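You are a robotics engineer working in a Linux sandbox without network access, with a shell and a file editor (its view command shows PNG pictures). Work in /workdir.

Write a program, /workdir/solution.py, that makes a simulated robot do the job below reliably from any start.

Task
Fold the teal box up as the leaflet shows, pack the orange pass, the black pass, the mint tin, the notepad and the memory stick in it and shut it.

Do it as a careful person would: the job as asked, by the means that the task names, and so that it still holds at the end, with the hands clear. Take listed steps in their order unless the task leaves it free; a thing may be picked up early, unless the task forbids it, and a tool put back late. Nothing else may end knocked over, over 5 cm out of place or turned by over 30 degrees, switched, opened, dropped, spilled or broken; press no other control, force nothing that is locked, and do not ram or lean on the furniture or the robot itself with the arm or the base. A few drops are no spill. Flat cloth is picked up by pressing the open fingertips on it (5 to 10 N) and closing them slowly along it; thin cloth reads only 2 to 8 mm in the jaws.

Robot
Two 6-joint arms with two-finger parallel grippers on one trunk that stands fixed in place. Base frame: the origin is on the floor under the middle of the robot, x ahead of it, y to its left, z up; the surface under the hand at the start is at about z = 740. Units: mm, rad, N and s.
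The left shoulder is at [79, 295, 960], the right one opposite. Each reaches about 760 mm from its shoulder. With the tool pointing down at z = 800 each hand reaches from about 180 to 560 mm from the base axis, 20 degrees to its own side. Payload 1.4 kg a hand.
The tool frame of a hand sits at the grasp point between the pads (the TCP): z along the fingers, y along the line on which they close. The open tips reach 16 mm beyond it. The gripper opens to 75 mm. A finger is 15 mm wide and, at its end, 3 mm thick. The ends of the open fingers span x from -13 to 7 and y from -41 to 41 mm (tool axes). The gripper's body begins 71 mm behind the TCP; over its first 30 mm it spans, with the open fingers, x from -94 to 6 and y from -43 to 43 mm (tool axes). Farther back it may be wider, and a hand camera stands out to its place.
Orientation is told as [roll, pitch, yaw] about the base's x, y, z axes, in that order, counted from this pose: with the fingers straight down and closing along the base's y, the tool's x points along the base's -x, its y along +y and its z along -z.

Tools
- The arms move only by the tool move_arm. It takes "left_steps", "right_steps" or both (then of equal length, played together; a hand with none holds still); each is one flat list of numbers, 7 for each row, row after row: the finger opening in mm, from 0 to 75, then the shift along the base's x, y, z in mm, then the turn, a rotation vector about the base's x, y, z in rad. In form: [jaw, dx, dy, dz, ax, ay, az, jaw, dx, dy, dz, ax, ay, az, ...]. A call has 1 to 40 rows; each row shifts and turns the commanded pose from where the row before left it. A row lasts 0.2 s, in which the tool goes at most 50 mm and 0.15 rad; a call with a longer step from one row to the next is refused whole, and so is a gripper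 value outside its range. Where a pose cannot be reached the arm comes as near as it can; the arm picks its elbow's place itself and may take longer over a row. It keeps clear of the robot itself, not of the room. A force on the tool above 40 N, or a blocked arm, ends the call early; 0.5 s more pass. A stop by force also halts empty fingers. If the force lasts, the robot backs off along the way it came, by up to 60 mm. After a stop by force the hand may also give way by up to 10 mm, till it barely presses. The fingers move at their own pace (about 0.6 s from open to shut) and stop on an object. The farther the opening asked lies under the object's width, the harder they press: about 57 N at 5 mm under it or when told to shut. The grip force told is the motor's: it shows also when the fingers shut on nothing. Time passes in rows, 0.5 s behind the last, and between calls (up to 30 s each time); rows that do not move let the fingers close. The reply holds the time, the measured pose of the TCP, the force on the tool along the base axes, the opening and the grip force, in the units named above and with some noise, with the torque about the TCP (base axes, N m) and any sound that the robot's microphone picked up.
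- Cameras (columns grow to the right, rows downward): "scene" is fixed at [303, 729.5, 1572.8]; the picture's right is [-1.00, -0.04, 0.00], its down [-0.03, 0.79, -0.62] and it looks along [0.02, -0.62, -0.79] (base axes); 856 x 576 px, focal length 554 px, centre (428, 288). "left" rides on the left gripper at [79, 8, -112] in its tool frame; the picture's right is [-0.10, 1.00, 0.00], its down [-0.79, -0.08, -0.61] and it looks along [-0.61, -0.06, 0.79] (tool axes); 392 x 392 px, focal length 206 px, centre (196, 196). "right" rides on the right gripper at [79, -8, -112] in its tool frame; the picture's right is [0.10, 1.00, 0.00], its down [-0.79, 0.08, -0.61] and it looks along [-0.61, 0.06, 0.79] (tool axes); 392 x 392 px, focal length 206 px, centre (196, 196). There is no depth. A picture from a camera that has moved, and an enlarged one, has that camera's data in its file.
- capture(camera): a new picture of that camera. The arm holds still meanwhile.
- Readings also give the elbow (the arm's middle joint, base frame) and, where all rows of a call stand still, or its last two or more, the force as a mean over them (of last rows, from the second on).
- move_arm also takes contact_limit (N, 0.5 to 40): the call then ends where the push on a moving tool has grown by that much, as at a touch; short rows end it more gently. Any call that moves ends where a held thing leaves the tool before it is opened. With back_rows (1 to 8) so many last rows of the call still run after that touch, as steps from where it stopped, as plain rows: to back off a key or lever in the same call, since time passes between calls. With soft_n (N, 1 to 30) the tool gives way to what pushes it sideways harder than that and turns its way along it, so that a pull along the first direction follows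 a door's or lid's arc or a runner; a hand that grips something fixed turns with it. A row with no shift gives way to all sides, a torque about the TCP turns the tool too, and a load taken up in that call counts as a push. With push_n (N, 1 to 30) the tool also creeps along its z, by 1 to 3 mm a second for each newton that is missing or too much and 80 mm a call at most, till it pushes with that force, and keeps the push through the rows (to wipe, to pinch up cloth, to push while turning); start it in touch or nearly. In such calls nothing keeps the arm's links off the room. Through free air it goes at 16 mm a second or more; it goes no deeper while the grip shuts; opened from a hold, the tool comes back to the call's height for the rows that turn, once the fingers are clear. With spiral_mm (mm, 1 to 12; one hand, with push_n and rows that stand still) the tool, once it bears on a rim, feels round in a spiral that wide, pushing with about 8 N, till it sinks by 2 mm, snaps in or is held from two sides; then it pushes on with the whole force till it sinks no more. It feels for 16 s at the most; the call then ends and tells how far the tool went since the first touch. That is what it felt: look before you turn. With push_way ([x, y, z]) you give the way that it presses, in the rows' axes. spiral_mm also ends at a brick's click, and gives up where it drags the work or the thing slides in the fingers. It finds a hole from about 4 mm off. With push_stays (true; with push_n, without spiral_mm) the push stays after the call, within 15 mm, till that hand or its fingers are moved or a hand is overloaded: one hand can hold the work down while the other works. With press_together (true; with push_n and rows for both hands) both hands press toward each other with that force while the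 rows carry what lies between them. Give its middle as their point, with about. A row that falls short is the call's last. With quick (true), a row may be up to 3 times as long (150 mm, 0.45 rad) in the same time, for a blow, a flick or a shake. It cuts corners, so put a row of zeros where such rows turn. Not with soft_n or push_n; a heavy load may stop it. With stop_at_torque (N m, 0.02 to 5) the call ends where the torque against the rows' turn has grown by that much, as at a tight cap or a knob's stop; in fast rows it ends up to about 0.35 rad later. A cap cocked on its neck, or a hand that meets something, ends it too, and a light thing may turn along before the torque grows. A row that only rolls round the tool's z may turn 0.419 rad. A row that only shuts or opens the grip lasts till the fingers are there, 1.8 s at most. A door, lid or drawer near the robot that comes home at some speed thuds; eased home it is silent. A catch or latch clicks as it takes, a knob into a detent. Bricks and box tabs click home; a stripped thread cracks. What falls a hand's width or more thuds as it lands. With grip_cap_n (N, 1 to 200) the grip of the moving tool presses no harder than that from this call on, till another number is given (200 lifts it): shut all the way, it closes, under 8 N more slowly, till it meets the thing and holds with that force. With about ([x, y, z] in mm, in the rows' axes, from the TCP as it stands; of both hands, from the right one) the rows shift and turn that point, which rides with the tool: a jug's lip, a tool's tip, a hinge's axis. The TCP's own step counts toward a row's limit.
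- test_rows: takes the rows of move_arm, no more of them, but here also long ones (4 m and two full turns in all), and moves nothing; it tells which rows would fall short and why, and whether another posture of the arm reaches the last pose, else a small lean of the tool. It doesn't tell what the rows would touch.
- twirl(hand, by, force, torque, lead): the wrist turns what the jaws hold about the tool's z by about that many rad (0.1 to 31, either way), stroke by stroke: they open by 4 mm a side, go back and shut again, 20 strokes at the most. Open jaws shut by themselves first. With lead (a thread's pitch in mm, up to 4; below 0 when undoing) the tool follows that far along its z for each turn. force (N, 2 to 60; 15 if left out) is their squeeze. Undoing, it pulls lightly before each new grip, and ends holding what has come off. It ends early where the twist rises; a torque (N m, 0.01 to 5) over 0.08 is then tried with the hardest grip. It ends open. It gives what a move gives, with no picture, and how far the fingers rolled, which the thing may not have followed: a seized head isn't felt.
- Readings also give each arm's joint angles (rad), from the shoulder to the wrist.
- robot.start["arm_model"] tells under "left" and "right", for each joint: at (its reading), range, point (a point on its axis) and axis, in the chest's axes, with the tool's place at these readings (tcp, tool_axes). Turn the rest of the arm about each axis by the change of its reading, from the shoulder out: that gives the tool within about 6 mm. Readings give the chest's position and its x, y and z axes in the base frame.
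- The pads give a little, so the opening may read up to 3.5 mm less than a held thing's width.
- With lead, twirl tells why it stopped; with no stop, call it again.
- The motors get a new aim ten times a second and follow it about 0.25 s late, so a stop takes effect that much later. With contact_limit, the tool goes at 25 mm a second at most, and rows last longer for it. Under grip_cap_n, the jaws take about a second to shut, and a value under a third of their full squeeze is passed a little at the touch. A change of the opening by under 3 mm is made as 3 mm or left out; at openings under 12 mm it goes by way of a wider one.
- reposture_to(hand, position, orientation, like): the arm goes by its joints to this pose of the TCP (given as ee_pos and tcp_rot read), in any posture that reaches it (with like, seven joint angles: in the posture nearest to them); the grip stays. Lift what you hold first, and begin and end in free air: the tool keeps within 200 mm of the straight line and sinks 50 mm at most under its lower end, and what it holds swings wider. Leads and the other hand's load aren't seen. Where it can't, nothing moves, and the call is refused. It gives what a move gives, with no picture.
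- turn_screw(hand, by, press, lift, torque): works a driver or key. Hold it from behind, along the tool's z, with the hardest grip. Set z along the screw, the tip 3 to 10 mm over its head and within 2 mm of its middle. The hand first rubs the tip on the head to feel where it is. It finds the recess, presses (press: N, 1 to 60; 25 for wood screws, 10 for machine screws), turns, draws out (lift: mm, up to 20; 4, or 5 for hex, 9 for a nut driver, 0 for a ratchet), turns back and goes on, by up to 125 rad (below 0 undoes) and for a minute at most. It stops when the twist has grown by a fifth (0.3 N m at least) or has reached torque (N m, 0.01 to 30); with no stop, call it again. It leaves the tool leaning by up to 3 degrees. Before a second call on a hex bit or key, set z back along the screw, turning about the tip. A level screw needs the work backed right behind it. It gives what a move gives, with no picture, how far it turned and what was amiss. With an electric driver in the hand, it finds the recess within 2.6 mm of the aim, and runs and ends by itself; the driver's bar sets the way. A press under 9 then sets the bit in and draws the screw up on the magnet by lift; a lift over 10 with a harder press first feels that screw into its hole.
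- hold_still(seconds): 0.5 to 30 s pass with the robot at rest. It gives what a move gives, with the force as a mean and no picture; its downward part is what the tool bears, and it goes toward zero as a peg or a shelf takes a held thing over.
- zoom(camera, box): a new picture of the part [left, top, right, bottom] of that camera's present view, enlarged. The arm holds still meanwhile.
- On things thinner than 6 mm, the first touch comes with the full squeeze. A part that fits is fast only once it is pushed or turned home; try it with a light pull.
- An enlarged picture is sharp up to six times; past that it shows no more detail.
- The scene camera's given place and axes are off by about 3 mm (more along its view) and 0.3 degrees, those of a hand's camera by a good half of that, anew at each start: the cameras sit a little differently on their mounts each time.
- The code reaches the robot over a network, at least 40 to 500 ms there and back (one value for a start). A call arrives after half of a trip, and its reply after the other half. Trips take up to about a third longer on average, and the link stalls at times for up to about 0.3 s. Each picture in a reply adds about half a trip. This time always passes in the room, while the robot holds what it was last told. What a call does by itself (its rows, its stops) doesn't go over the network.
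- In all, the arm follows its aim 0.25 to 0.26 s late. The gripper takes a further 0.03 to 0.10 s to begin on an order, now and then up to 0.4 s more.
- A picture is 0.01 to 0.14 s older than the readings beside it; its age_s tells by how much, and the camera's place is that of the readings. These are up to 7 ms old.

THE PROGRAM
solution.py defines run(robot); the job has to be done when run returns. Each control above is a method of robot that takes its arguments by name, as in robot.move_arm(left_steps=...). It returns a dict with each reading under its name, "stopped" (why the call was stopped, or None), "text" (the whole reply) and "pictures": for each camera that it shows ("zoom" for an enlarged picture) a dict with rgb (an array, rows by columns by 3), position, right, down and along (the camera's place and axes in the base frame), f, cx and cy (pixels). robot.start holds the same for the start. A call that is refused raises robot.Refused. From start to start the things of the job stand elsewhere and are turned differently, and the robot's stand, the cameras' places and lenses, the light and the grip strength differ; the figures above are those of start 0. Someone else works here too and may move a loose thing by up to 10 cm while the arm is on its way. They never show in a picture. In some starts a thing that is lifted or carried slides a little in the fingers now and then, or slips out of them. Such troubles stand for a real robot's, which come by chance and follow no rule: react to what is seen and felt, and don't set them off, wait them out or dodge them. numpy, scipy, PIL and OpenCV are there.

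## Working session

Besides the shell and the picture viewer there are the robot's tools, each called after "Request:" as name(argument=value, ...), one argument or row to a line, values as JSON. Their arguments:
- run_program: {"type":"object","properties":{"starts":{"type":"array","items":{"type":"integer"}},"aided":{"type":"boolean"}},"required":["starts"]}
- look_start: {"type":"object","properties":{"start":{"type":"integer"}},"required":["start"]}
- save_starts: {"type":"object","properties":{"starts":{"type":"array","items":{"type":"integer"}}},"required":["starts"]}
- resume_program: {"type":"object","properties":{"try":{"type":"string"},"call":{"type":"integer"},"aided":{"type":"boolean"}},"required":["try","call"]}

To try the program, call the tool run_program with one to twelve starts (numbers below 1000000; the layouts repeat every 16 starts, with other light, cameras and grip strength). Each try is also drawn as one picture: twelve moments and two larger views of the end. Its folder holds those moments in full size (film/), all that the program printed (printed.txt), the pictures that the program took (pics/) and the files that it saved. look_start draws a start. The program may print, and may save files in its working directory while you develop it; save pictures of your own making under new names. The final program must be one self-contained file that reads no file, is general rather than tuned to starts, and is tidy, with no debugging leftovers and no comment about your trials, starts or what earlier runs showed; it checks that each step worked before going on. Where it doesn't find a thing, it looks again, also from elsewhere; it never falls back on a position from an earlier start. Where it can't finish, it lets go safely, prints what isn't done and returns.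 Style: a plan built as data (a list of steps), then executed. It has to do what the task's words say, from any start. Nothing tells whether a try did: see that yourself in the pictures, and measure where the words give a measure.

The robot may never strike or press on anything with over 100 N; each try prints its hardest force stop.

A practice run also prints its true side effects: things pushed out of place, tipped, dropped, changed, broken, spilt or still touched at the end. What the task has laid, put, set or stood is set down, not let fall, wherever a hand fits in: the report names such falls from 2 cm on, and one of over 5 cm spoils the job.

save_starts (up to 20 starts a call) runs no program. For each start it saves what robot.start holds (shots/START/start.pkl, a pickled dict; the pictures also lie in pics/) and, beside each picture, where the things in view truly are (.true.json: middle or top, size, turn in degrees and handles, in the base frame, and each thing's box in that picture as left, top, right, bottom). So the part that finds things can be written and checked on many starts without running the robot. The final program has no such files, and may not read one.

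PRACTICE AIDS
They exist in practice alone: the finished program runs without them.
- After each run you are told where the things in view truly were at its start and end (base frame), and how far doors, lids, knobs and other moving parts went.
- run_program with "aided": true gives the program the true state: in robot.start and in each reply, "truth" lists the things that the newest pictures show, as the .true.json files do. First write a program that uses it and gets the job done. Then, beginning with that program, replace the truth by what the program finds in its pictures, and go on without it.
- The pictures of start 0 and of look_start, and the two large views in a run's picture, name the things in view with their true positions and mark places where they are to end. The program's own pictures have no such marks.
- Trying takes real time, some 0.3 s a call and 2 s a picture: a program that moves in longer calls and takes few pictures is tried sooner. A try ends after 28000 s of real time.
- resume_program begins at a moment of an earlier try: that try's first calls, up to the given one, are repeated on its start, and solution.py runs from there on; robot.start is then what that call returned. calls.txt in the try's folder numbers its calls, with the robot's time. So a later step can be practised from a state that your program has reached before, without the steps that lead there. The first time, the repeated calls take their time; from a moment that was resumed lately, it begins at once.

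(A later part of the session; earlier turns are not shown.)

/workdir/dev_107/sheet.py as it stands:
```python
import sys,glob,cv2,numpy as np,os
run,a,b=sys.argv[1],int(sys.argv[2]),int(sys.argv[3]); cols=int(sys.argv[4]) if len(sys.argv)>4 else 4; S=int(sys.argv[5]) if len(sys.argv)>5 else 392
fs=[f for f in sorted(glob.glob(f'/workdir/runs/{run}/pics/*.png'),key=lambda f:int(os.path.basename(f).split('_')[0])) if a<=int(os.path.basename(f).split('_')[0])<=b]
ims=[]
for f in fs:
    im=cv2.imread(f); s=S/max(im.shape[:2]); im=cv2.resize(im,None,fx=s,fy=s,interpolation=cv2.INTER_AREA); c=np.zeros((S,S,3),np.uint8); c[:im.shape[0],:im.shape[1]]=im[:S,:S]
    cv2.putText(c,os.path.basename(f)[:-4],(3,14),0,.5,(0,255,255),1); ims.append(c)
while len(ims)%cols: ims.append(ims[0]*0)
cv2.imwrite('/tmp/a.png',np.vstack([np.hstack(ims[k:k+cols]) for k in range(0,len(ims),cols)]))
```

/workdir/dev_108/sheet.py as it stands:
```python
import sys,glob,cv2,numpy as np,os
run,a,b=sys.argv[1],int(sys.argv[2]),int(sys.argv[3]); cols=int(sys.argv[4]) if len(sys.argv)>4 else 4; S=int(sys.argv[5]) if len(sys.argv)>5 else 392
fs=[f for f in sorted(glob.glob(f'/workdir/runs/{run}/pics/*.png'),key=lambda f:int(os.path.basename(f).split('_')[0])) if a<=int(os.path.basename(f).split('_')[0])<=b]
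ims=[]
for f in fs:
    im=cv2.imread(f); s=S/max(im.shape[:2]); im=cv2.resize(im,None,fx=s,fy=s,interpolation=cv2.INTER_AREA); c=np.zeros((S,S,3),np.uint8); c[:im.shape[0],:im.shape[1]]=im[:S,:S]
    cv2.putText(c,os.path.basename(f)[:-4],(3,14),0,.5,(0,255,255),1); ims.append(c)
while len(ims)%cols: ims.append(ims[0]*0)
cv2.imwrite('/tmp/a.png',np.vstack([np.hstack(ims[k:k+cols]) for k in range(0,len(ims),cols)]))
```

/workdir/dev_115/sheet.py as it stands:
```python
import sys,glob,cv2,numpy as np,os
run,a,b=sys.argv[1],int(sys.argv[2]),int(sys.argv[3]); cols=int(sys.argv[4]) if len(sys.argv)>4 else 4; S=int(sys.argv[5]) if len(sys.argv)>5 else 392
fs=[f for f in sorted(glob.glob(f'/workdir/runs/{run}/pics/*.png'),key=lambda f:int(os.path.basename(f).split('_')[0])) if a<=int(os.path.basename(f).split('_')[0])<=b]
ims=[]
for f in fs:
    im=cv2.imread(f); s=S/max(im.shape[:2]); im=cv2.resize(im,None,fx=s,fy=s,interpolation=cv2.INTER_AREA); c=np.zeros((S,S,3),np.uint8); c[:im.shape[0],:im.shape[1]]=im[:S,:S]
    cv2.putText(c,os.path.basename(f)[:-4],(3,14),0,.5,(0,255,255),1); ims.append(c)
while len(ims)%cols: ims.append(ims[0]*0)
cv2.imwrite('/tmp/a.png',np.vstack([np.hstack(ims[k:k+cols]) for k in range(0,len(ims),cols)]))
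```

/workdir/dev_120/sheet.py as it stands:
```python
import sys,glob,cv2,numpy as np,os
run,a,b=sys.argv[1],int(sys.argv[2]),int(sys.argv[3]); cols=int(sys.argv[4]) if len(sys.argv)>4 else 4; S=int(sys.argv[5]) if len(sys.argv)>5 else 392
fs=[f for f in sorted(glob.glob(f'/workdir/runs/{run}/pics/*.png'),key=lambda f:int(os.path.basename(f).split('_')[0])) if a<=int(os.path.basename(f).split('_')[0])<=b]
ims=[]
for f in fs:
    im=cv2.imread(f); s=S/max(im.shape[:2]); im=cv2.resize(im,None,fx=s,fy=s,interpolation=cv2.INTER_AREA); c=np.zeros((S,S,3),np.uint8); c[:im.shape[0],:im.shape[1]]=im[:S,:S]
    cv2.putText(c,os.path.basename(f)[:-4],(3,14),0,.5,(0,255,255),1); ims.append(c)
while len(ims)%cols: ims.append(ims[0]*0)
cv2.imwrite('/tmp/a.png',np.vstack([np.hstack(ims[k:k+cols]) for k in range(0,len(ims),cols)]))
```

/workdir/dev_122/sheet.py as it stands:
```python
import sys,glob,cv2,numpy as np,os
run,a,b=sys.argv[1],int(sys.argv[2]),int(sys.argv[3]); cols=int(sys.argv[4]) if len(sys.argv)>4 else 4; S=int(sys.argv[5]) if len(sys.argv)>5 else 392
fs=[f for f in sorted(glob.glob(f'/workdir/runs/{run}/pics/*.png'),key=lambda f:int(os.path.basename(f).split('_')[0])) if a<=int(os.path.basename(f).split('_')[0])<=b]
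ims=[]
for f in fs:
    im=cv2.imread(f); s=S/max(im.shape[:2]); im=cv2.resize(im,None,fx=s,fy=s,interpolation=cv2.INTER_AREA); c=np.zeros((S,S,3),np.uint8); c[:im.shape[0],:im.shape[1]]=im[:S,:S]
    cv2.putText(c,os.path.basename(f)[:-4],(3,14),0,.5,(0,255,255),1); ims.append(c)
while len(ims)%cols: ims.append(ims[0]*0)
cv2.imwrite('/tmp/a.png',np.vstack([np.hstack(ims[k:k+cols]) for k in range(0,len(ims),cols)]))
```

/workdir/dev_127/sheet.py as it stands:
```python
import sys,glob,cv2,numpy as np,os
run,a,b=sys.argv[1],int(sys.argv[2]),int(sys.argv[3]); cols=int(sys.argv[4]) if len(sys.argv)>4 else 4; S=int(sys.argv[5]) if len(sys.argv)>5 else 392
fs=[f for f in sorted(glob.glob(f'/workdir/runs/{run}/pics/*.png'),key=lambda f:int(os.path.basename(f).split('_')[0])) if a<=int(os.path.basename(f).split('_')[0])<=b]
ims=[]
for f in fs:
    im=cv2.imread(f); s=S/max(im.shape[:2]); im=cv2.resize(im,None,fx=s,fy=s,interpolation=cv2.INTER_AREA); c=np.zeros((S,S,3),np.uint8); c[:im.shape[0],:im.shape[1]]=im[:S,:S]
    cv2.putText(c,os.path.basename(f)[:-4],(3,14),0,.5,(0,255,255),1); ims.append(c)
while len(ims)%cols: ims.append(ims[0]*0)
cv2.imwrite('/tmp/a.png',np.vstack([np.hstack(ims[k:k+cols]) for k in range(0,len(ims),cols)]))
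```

```bash
cd /workdir; cmp solution.py solution_127.py && echo same; ls runs/128_start414/pics | grep png | sort -n | tail -75 | tr '\n' ' '; cd dev; python3 sheet.py 128_start414 620 740 6 280
```

```text
same
582_left.png 584_left.png 585_zoom.png 591_left.png 592_zoom.png 602_left.png 603_right.png 604_zoom.png 607_left.png 608_zoom.png 621_left.png 622_zoom.png 635_left.png 636_zoom.png 648_left.png 649_zoom.png 663_left.png 664_zoom.png 676_left.png 677_zoom.png 687_left.png 688_right.png 689_zoom.png 692_left.png 693_zoom.png 705_left.png 706_zoom.png 719_left.png 720_zoom.png 733_left.png 734_zoom.png 747_left.png 748_zoom.png 758_left.png 759_right.png 760_zoom.png 763_left.png 764_zoom.png 775_left.png 776_zoom.png 790_left.png 791_zoom.png 805_left.png 806_zoom.png 819_left.png 820_zoom.png 830_left.png 831_right.png 832_zoom.png 836_left.png 837_zoom.png 848_left.png 849_zoom.png 862_left.png 863_zoom.png 876_left.png 877_zoom.png 887_left.png 888_right.png 889_zoom.png 892_left.png 893_zoom.png 905_left.png 906_zoom.png 920_left.png 921_zoom.png 935_left.png 936_zoom.png 947_left.png 948_right.png 949_zoom.png 952_left.png 953_zoom.png 965_left.png 966_zoom.png 
```

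View /tmp/a.png

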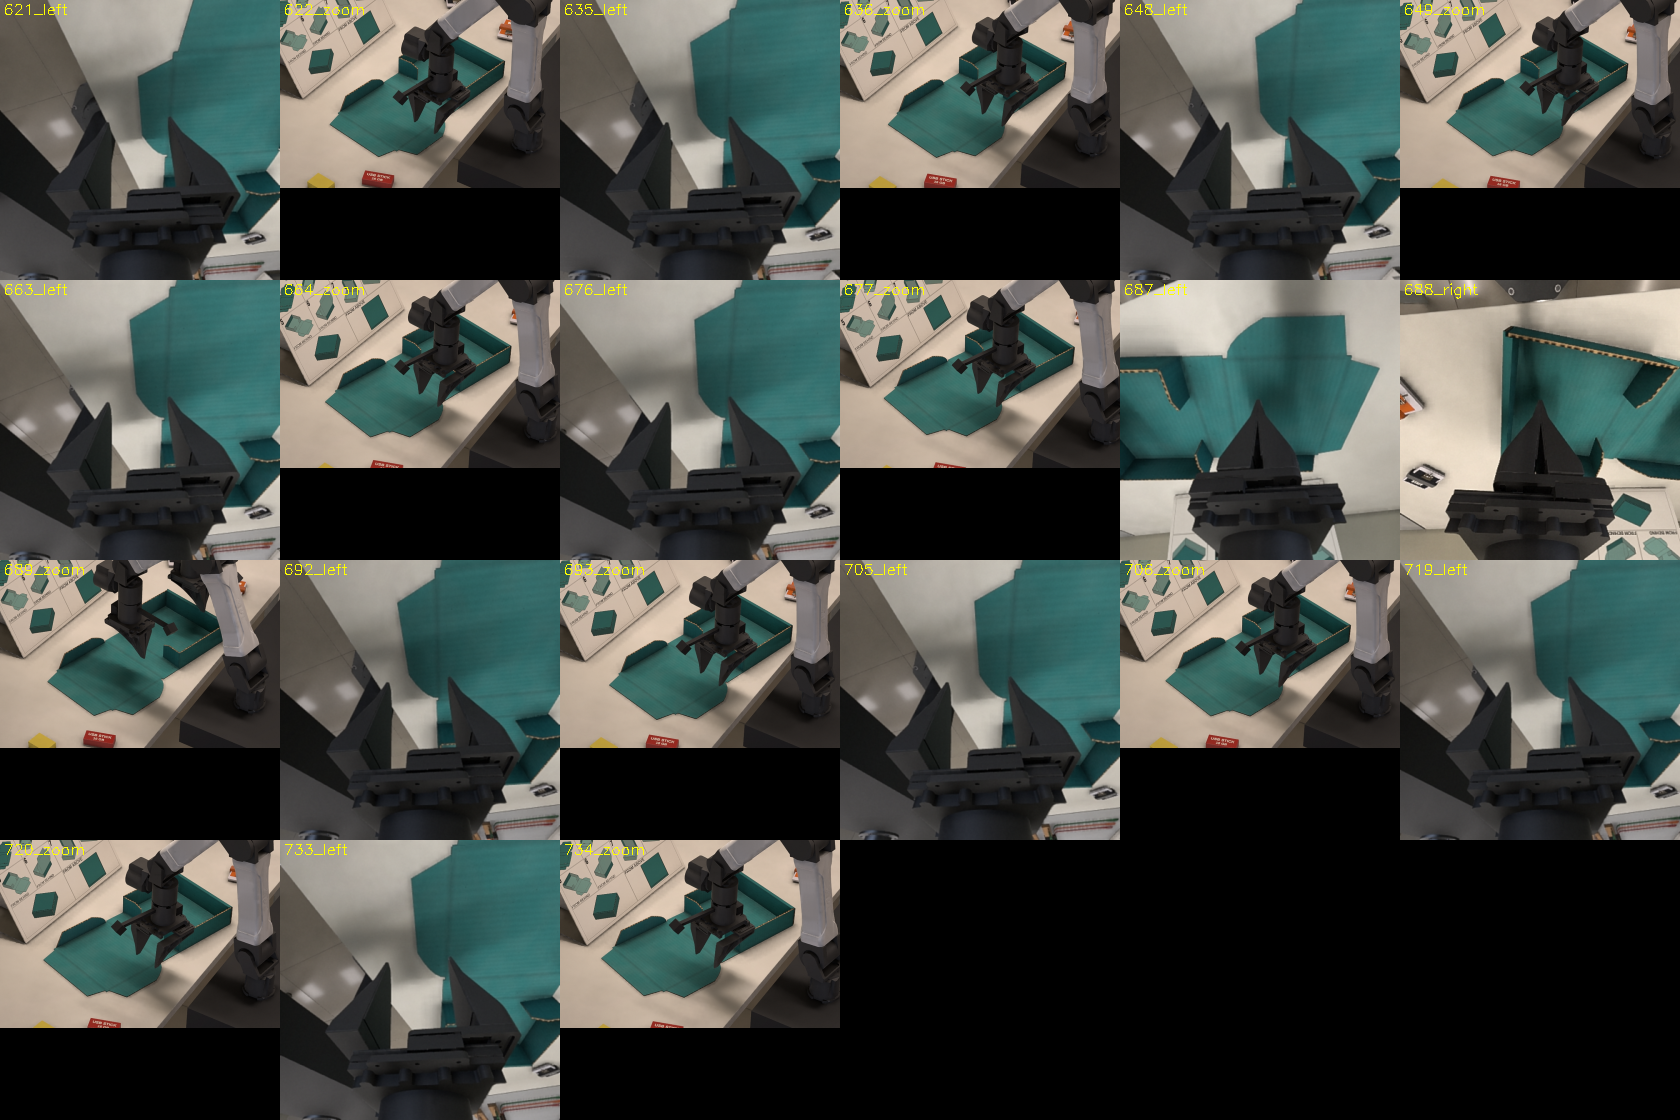

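```bash
cd /workdir; ls runs/128_start436/pics | grep png | sort -n | tail -70 | tr '\n' ' '; echo; tail -125 runs/128_start436/calls.txt | awk '{printf "%s:%s:%s ", $1,$2,substr($4,1,4)}'; cd dev; python3 sheet.py 128_start436 1020 1200 7 250
```

```text
950_zoom.png 973_left.png 974_right.png 975_zoom.png 977_right.png 980_left.png 983_right.png 987_left.png 990_left.png 991_right.png 992_zoom.png 994_right.png 997_left.png 1000_right.png 1003_left.png 1007_left.png 1008_right.png 1009_zoom.png 1011_left.png 1013_left.png 1016_right.png 1019_left.png 1023_left.png 1024_right.png 1025_zoom.png 1027_right.png 1031_left.png 1035_right.png 1038_left.png 1045_left.png 1046_right.png 1047_zoom.png 1059_left.png 1060_right.png 1061_zoom.png 1063_right.png 1066_left.png 1069_right.png 1072_left.png 1076_left.png 1077_right.png 1078_zoom.png 1080_right.png 1083_left.png 1086_right.png 1089_left.png 1092_left.png 1093_right.png 1094_zoom.png 1096_right.png 1099_left.png 1102_right.png 1105_left.png 1108_left.png 1109_right.png 1110_zoom.png 1112_right.png 1115_left.png 1118_right.png 1121_left.png 1128_left.png 1129_right.png 1130_zoom.png 1142_left.png 1143_right.png 1144_zoom.png 1146_right.png 1149_left.png 1152_right.png 1155_left.png 
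968:2083.2:capt 969:2087.3:move 970:2091.3:move 971:2091.5:capt 972:2095.9:move 973:2098.9:move 974:2102.7:move 975:2105.6:move 976:2108.8:move 977:2113.4:move 978:2113.6:capt 979:2114.0:capt 980:2114.3:zoom 981:2117.8:move 982:2119.8:move 983:2121.5:move 984:2123.6:move 985:2125.2:move 986:2126.7:move 987:2129.5:move 988:2133.4:move 989:2146.2:hold 990:2147.7:move 991:2154.4:move 992:2154.6:capt 993:2155.0:capt 994:2155.3:zoom 995:2159.8:move 996:2160.1:capt 997:2164.5:move 998:2168.1:move 999:2168.3:capt 1000:2173.1:move 1001:2177.7:move 1002:2177.9:capt 1003:2183.9:move 1004:2188.1:move 1005:2188.3:capt 1006:2193.3:move 1007:2197.1:move 1008:2197.3:capt 1009:2197.7:capt 1010:2198.0:zoom 1011:2201.9:move 1012:2202.1:capt 1013:2206.1:move 1014:2209.7:move 1015:2210.0:capt 1016:2214.1:move 1017:2217.9:move 1018:2218.2:capt 1019:2222.3:move 1020:2226.3:move 1021:2226.7:capt 1022:2230.7:move 1023:2234.5:move 1024:2234.8:capt 1025:2235.2:capt 1026:2235.5:zoom 1027:2239.4:move 1028:2239.6:capt 1029:2243.8:move 1030:2247.4:move 1031:2247.6:capt 1032:2251.7:move 1033:2255.5:move 1034:2255.8:capt 1035:2260.1:move 1036:2264.1:move 1037:2264.3:capt 1038:2268.2:move 1039:2272.0:move 1040:2272.2:capt 1041:2272.6:capt 1042:2272.9:zoom 1043:2276.9:move 1044:2277.2:capt 1045:2281.2:move 1046:2284.8:move 1047:2285.0:capt 1048:2289.2:move 1049:2293.0:move 1050:2293.2:capt 1051:2297.4:move 1052:2301.6:move 1053:2301.8:capt 1054:2305.8:move 1055:2309.6:move 1056:2312.6:move 1057:2315.8:move 1058:2320.2:move 1059:2320.4:capt 1060:2320.8:capt 1061:2321.1:zoom 1062:2324.6:move 1063:2326.8:move 1064:2328.6:move 1065:2330.5:move 1066:2332.1:move 1067:2333.7:move 1068:2336.5:move 1069:2340.4:move 1070:2353.2:hold 1071:2354.7:move 1072:2361.3:move 1073:2361.6:capt 1074:2361.9:capt 1075:2362.2:zoom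 1076:2366.4:move 1077:2366.7:capt 1078:2371.0:move 1079:2374.7:move 1080:2374.9:capt 1081:2379.6:move 1082:2382.9:move 1083:2383.2:capt 1084:2387.5:move 1085:2391.7:move 1086:2391.9:capt 1087:2394.6:move 1088:2395.5:move 1089:2397.1:move 1090:2398.0:move 1091:2398.9:repo 1092:2400.1:repo 
```

View /tmp/a.png

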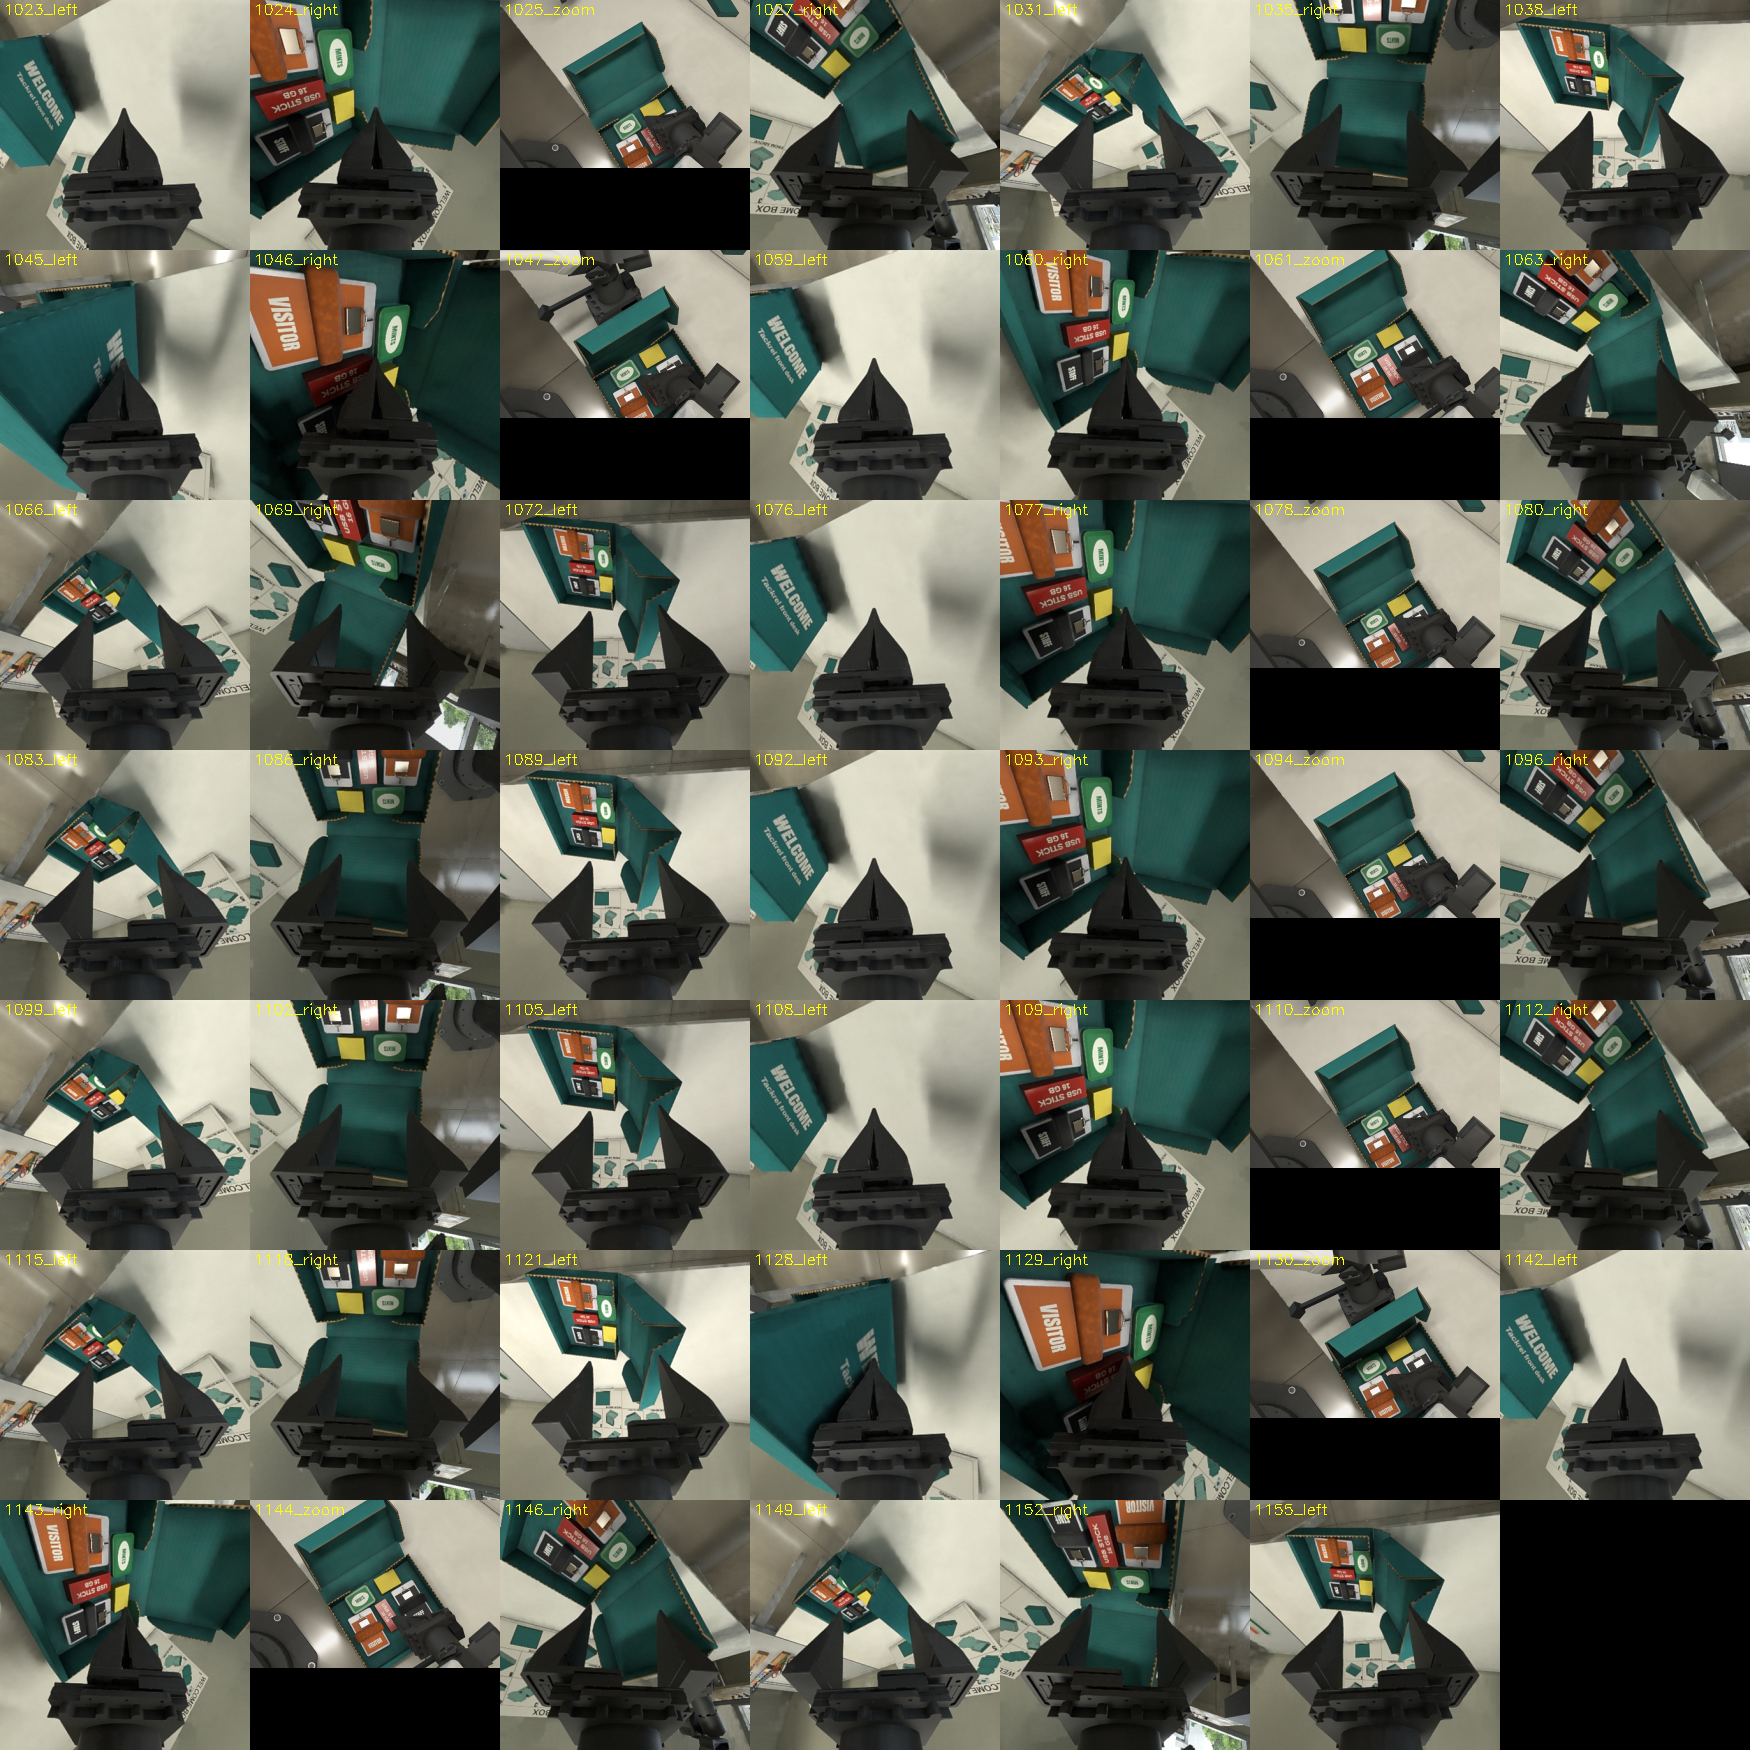

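```bash
cd /workdir/dev; cat ways.py
```

```text
# ---------------------------------------------------------------- ways to work on the box

PALM = vec(-98, 0, -62)
NUDGE = 3.0


def leaning(crease, yaw, out, along):
    """The tool turned by yaw in a level crease's axes, its fingers swung outward and along the crease (degrees)."""
    return crease[:3, :3] @ rot((0, -np.radians(out), 0)) @ rot((np.radians(along), 0, 0)) @ tool(yaw)


def standing(point, r):
    """The pose in which the closed fingers stand on a point."""
    return at(point + UP * (16 * r[2, 2] - (FINGER_EDGES @ r[2]).min()), r)


def tiptoe(point, r):
    """The pose in which the lowest edge of the closed fingers stands on a point."""
    heights = FINGER_EDGES @ r[2]
    return at(point, r, np.average(FINGER_EDGES, 0, np.exp(2 * (heights.min() - heights))))


def touching(box, name, r, tip, way):
    """The pose in which the closed fingers, slid back along way from the place tip, just touch a panel."""
    edges = FINGER_EDGES @ r.T
    origin = tip - r[:, 2] * 16
    origin[2] = tip[2] - edges[:, 2].min()
    panel = inv(box.poses[name])
    d = panel[:3, :3] @ way
    t = (BOUNDS[NAMES.index(name)][:, None] - put(panel, origin + edges)) / np.where(np.abs(d) < 1e-6, 1e-6, d)
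    enter, leave = t.min(0).max(1), t.max(0).min(1)
    return pose(origin + way * (leave[enter < leave].max() if (enter < leave).any() else 0), r)


def presses(panel, spots, boxes, force, drag=0.0, height=CARD):
    """Ways to press the closed fingers on spots of a level panel while the box goes through some states."""
    strokes = []
    for yaw, lean in grid(range(0, 360, 45), [(0, 0)] + grid((18, 34), range(0, 360, 45))):
        upright = standing(height * UP, tool(yaw, *lean))
        for spot in spots:
            poses = [box.frame @ pose((*spot, 0)) @ upright for box in boxes]
            ways = [FREE] + [unit(b[:3, 3] - a[:3, 3]) for a, b in zip(poses, poses[1:])]
            points = [Point(p, drag * way - force * UP, 8, box) for p, way, box in zip(poses, ways, boxes)]
            strokes.append(Stroke(0, [panel], lean[0] / 400, (*spot, yaw, *lean), come=[points[0].hover(height + 70)], press=points))
    return Ways(strokes)


def floor_holds(before, after, force=14, spots=grid((-72, -25, 25, 72), (-55, 0, 55))):
    return presses("floor", spots, [before, after], force)


def wall_holds(box, name):
    """Ways to hold a side between the jaws."""
    strokes = []
    for how in grid((-90, 90), (-32, -16, 0, 16, 32), (-70, -50, 50, 70)):
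        yaw, tilt, along = how
        grip = Point(at(put(box.poses[name], (26, along, 0)), leaning(box.creases[name], yaw, box.angles[name] - 90, tilt)), -6 * UP, 10, box)
        strokes.append(Stroke(26, [name], abs(tilt) / 400, how, come=[grip.hover(80)], press=[grip]))
    return Ways(strokes)


class Straddle:
    """Open fingers over a short panel: one stands on its parent, back from the crease, the other moves the panel."""

    def __init__(self, box, name, yaw, lean, along):
        self.box, self.name, self.yaw, self.lean, self.along = box, name, yaw, lean, along
        self.names = FRONT[1:] if name == "wall top" else (name,)
        self.length = sum(LENGTH[name] for name in self.names)
        self.angle = max(sum(box.angles[name] for name in self.names), 0)
        self.span = self.length * np.cos(np.radians(self.angle))

    def point(self, back, swing, width, angle=None, press=21.0, thrust=0.0, squeeze=0.0, rock=0.0):
        crease = self.box.creases[self.name]
        r = leaning(crease, self.yaw, swing, self.lean + rock)
        heel = vec(-np.clip(20 * r[2, 0] * np.cos(np.radians(swing)), -6, 6), -np.sign(r[:, 1] @ crease[:3, 0]) * (width / 2 + 3), 16)
        state = self.box if angle is None else self.box.folded(dict.fromkeys(self.names, angle / len(self.names)))
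        return Point(at(put(crease, (-back - 3, self.along, CARD / 2)), r, heel), -press * UP - thrust * crease[:3, 0], 8,
                     state, -crease[:3, 0], width - squeeze, heel)

    def land(self, back, width):
        return self.point(back, -1, width).landing()

    def meet(self, back, width):
        """Sets the outer fingertip on the table and draws it up against the panel's edge."""
        near, far = (self.point(back + more, -6, width, press=3, thrust=thrust) for more, thrust in ((-9, 0), (NUDGE, 2)))
        raised = pose(UP * ((width + 6) * np.sin(np.radians(6)) - CARD))
        near, far = (point.placed(raised)._replace(contact=point.contact * (1, -1, 1), pace=4) for point in (near, far))
        return near.landing() + [far]

    def pry(self, back, width, press=24):
        """Lifts the panel by the grip of one pad on its edge."""
        return [self.point(back, swing, width, self.angle + swing + 6, min(press, 32 - swing / 2), thrust=3, squeeze=9) for swing in range(0, 28, 3)]

    def rocking(self, back, width):
        """Lets the gripped edge walk up the pad."""
        return [self.point(back, -1, width, thrust=2, squeeze=10, rock=rock) for rock in (4, 8, 8, 0, -8, -8, 0, 8, 8, 0, -8, -8, 0, 0)]

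    def over(self, back, angle):
        """The point at which the moving finger has pushed the panel past upright to an angle."""
        a = np.radians(angle)
        arc = np.degrees(np.arctan2(0.65 * back * np.sin(a) - CARD * np.cos(a), back + 0.65 * back * np.cos(a)))
        swing = min(angle - 90, 30, arc if angle > 130 else 90)
        width = (CARD / 2 * (1 + np.cos(a)) + back * np.sin(a)) / np.sin(a - np.radians(swing))
        return self.point(back, swing, width, angle, squeeze=2)

    def release(self, back, swing, width, jaw):
        opening = [self.point(back, swing, w, press=16) for w in np.linspace(width, jaw, int(max(jaw - width, 0)) // 9 + 2)[1:]]
        return opening + opening[-1:] + opening[-1].lifting()


def pushing(box, name, peak, r, spot, count=8):
    """The points at which the closed fingers push a panel round, at a spot of it."""
    points = []
    for angle in np.r_[np.linspace(box.angles[name], peak - 8, count), peak]:
        state = box.folded({name: angle})
        way = state.poses[name][:3, 2]
        force = moment(box, name, angle) / spot[0] + ("side" in name) * np.interp(angle, (135, 150), (0, 11))
        points.append(Point(touching(state, name, r, put(state.poses[name], (*spot, 0)), -way), force * way, 6, state, way))
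    return points


def lid_point(box, r, along, back, lid, down):
    """The point at which the closed fingers hold the lid in a state, their tips some way under its end."""
    state = box.folded({"back wall": back, "lid": lid})
    plate = state.poses["lid"]
    normal = plate[:3, 2]
    if back + lid < 90:
        end = put(plate, (LENGTH["lid"], along, 0))
        tip, way = end - min(down, end[2] - TABLE - 12) * UP, state.frame[:3, 1]
    else:
        tip, way = put(plate, (LENGTH["lid"] - down, along, 0)), -normal
    return Point(touching(state, "lid", r, tip, way), normal, 10, state, normal)


def lid_path(box):
    """The back wall's angle, the lid's, and how far from the lid's end the fingertips are, as a finger pushes a straight lid over."""
    now = box.angles["back wall"], box.angles["lid"]
    steps = [(30, 0, 26), (50, 7, 32), (70, 10, 38), (88, 12, 42), (90, 28, 46), (90, 43, 52)]
    return [(*now, np.interp(sum(now), (10, 100), (26, 42)))] + [step for step in steps if step[0] + step[1] > sum(now) + 10]


def lid_pushes(box, steps, behind=50):
    """Ways to push the lid through some steps: a dislike, how, what gives the point for a step, and the points before and on the lid."""
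    crease = box.creases["back wall"]
    for how in grid((-90, 90), (32, 40), (-18, 0, 18), (-40, 0, 40)):
        yaw, lean, tilt, along = how
        point = functools.partial(lid_point, box, leaning(crease, yaw, -lean, tilt), along)
        swing = [point(*step) for step in steps]
        first, far = (swing[0].clear(back * crease[:3, 0]) for back in (20, behind))
        yield abs(tilt) / 100 + (lean - 32) / 100 + abs(along) / 500, how, point, [far.hover(115), far, first], swing


def grips(name):
    """Ways to take a thing: the tool's pose in the thing's axes, the width between the jaws, and a dislike."""
    length, breadth, _ = SIZES[name]
    # the jaws' yaw, where the fingertips go, the width, a dislike
    if "pass" in name:
        holds = [(0, (0, 0, 10), 21, 0)]
    elif "stick" in name:
        holds = [(0, (x, 0, 7), breadth, 0) for x in (-16, 16)]
    else:
        holds = [(0, (0, 0, 5), breadth, 0), (90, (0, 0, 5), length, 0.1)]
    options = []
    for (yaw, spot, width, dislike), flip, lean, tilt in grid(holds, (0, 180), range(-36, 37, 12), (0, -12, 12)):
        if tilt == 0 if abs(lean) < 30 else "pass" not in name:
            r = rot((0, 0, np.radians(yaw + flip))) @ rot((np.radians(tilt), 0, 0)) @ tool(0, lean)
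            options.append((standing(spot + UP * abs(r[2, 1]) * width / 3, r), width, dislike + abs(lean) / 150 + abs(tilt) / 50))
    return options


def carries(box, name, start, goals, neighbours=(), hands=HANDS):
    """Ways to carry a thing from its frame to one of some others, each of them with a dislike."""
    strokes = []
    for (grip, width, dislike), (goal, worse) in grid(grips(name), goals):
        take, lay = (Point(frame @ grip, -2 * UP, 5, box) for frame in (start, goal))
        over = [point.hover(85 if frame[2, 3] > TABLE else 52) for point, frame in ((take, start), (lay, goal))]
        fingers = hand_balls(lay.pose, width + 7)[:FINGERS]
        room = min([6] + [(off_block(fingers, frame, size) - RADII[:FINGERS]).min() for other, frame in neighbours for size in blocks(other)])
        strokes.append(Stroke(width + 7, [name, "floor"], dislike + worse - room / 40, (width, goal), come=over[:1], take=[take], over=over[1:], lay=[lay]))
    return Ways(strokes, hands)


def drags(box, name, frame, heading, goals):
    """Ways to draw a thing along the table to one of some frames: with the closed fingers on its top or,
    where they lean too far for the pads to bear, hooked over its far edge."""
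    strokes = []
    for goal, dislike in goals:
        shift = gap(frame, goal)[:3]
        halves, slant = np.divide(SIZES[name][:2], 2), np.abs(unit(shift) @ frame[:3, :2]) + 0.01
        near, far = (np.maximum(halves - 19, 1) / slant).min(), (halves / slant).min() + 10
        holds = grid((0, 15, 30, 40), (0, -70, 70), [0]) + [(40, 0, near)] + grid((50, 58), [0], [-far])
        for yaw, (lean, aside, ahead) in grid(range(0, 360, 90), holds):
            spot = put(frame, (0, 0, 18)) + ahead * unit(shift)
            top = Point(tiptoe(spot, tool(heading + aside + yaw, lean, heading + aside)), -6 * UP, 6, box)
            end = top.clear(shift, 6)._replace(push=top.push + 3 * unit(shift))
            strokes.append(Stroke(0, [name], dislike + lean / 300 + abs(aside) / 700 + 0.1 * bool(ahead), (lean, np.sign(ahead)),
                                  come=[top.hover(55)], press=[top, end]))
    return Ways(strokes)
```

```bash
cd /workdir/dev; sed -n 1,118p look.py; python3 sheet.py 128_start436 936 993 6 250
```

```text
# ---------------------------------------------------------------- looking

class Eyes:
    """Keeps the room as the cameras show it."""

    def __init__(self, hands):
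        self.hands, self.body, self.room = hands, hands.body, hands.room
        self.wide = View(self.body.robot.start["pictures"]["scene"])
        self.off = dict.fromkeys(HANDS, np.eye(4))

    def take(self, camera, points=None):
        """A picture that is ready for matching; the scene's is enlarged to some points."""
        crop = None
        if camera == "scene" and points is not None:
            px, size = self.wide.project(points).reshape(-1, 2), vec(*self.wide.teal.shape[::-1])
            half = size * np.clip(((np.ptp(px, axis=0) + 50) / size).max(), 0.25, 1) / 2
            middle = np.clip((px.min(0) + px.max(0)) / 2, half, size - half)
            crop = np.r_[middle - half, middle + half].round().tolist()
        view = self.body.look(camera, crop)
        keep(self.hands, camera, view)  # DEV
        prepare(view, [balls(arm, arm.now(), arm.width)[0] for arm in self.body.arm.values()], self.room.box)
        view.camera = camera
        if camera == "scene":
            view.pivot, view.spread = view.pose[:3, 3].copy(), np.repeat((0.5, 0.0008), 3)
        else:
            view.pivot, view.spread = put(self.body.arm[camera].now(), TIP), np.repeat((1.8, 0.007), 3)
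        return view

    def visit(self, hand, target, away=220, swing=0):
        """Takes a hand to where its camera sees a point from above, and gives that picture; None where it can't."""
        arm, options = self.hands.arm[hand], []
        for yaw, lean, more in grid((0, -25, 25, -50, 50, -80, 80), (0, 15, 30, 45), (0, 50, 110)):
            heading = bearing(arm, target)
            goal = looking(arm, target, tool(heading + swing + yaw, lean, heading), away + more)
            centres, inside = balls(arm, goal, 75)
            room = min(1, self.room.score(centres, inside), box_room(centres, self.room.box) / 3)
            options.append((room - abs(yaw) / 300 - lean / 150 - more / 400, room, goal))
        _, room, goal = max(options, key=score_of)
        if room < 0.3:
            return None
        other = self.hands.arm[OTHER[hand]]
        crowded = apart(balls(arm, goal, 75)[0], balls(other, other.goal, 75)[0]).min() < 70
        (self.hands.only if crowded else self.hands.arrive)({hand: goal}, {hand: 75})
        return self.take(hand)

    def survey(self):
        """Finds the blank, the errors of the scene camera and of the arms, the leaflet and the loose things."""
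        for camera in ("scene", *HANDS) * 2:
            self.hands.only()
            view = self.take(camera) if camera == "scene" else self.visit(camera, vec(400, 0, TABLE), 400)
            blank, share = find_blank(view) if view else (None, 0)
            if share < 0.25:
                continue
            self.room.box = blank
            self.hands.only()
            view = self.take("scene", blank.corners())
            self.room.box = blank = locate(view, blank if camera == "scene" else search(blank, [view], {}), (0.01, 1e-5))[0]
            self.body.scene = locate(view, blank, (3, 0.005))[1] @ self.body.scene
            world(blank)  # DEV
            ahead = [self.calibrate(hand) for hand in HANDS]
            if all(ahead):
                break
        else:
            raise Trouble("the flat box wasn't found")
        leaflet = find_leaflet(ahead + [self.take("scene")], blank)
        if leaflet is not None:
            self.room.things["leaflet"] = leaflet
        self.seek(list(LOOKS))
        for name in LOOKS:
            self.inspect(name)
        self.room.edge = min(blank.frame[0, 3] - 160, *(frame[0, 3] - 30 for frame in self.room.things.values()))
        across = [frame[1, 3] for frame in self.room.things.values()]
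        self.room.span = min(across) - 60, max(across) + 60
        say("survey edge", round(self.room.edge), *[f"{k[:3]}{xyyaw(f).round()}" for k, f in self.room.things.items()])

    def calibrate(self, hand):
        """Learns an arm's errors from pictures of the flat blank. If they agree, gives a picture of what lies beyond it."""
        arm, shots, view = self.hands.arm[hand], [], None
        for goal in survey_poses(arm, self.room):
            self.hands.arrive({hand: goal}, {hand: 75})
            shot = self.take(hand)
            edges = match_outline(shot, self.room.box)
            if edges:
                shots.append((shot, edges))
                if len(shots) in (1, 3):
                    fit_arm(arm, shots)
        while len(shots) > 4 and not view:
            misfit = fit_arm(arm, shots)
            shots.pop(misfit.argmax())
            if misfit.max() < 0.8:
                self.hands.arrive({hand: pose((330, 230 * arm.side, 1010), tool(-20 * arm.side, 48, -20 * arm.side))})
                view = self.take(hand)
        self.hands.only()
        return view

    def spot(self, name, view, least=0.68, misses=()):
        """Notes where a picture shows a thing; places of misses count less. Gives the likeness, or 0 where that is too little.
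        Among the box's shadows, a poor match can only confirm the place at which the thing was laid."""
        known, options = self.room.things.get(name), [(0, None)]
        for likeness, frame in candidates(view, name, self.room.box) if view else ():
            if likeness > 0.8 or name not in self.room.laid or min(frame[2, 3], known[2, 3]) == TABLE:
                options.append((likeness - 0.07 * sum(distance(frame, miss, 0) < 30 for miss in misses), frame))
            elif distance(frame, known, 0) < 25:
                options.append((likeness + 0.15, known))
        likeness, frame = max(options, key=score_of)
        if likeness > least:
            self.room.things[name] = frame
        if view: spotted(name, view, likeness, frame)  # DEV
        return likeness * (likeness > least)

    def seek(self, names, misses=()):
        """Looks for things from more and more places, till all are found."""
        def pictures():
            self.hands.only(jaws=dict.fromkeys(HANDS, 75))
            yield from map(self.take, ("scene", *HANDS))
            box = self.room.box
```

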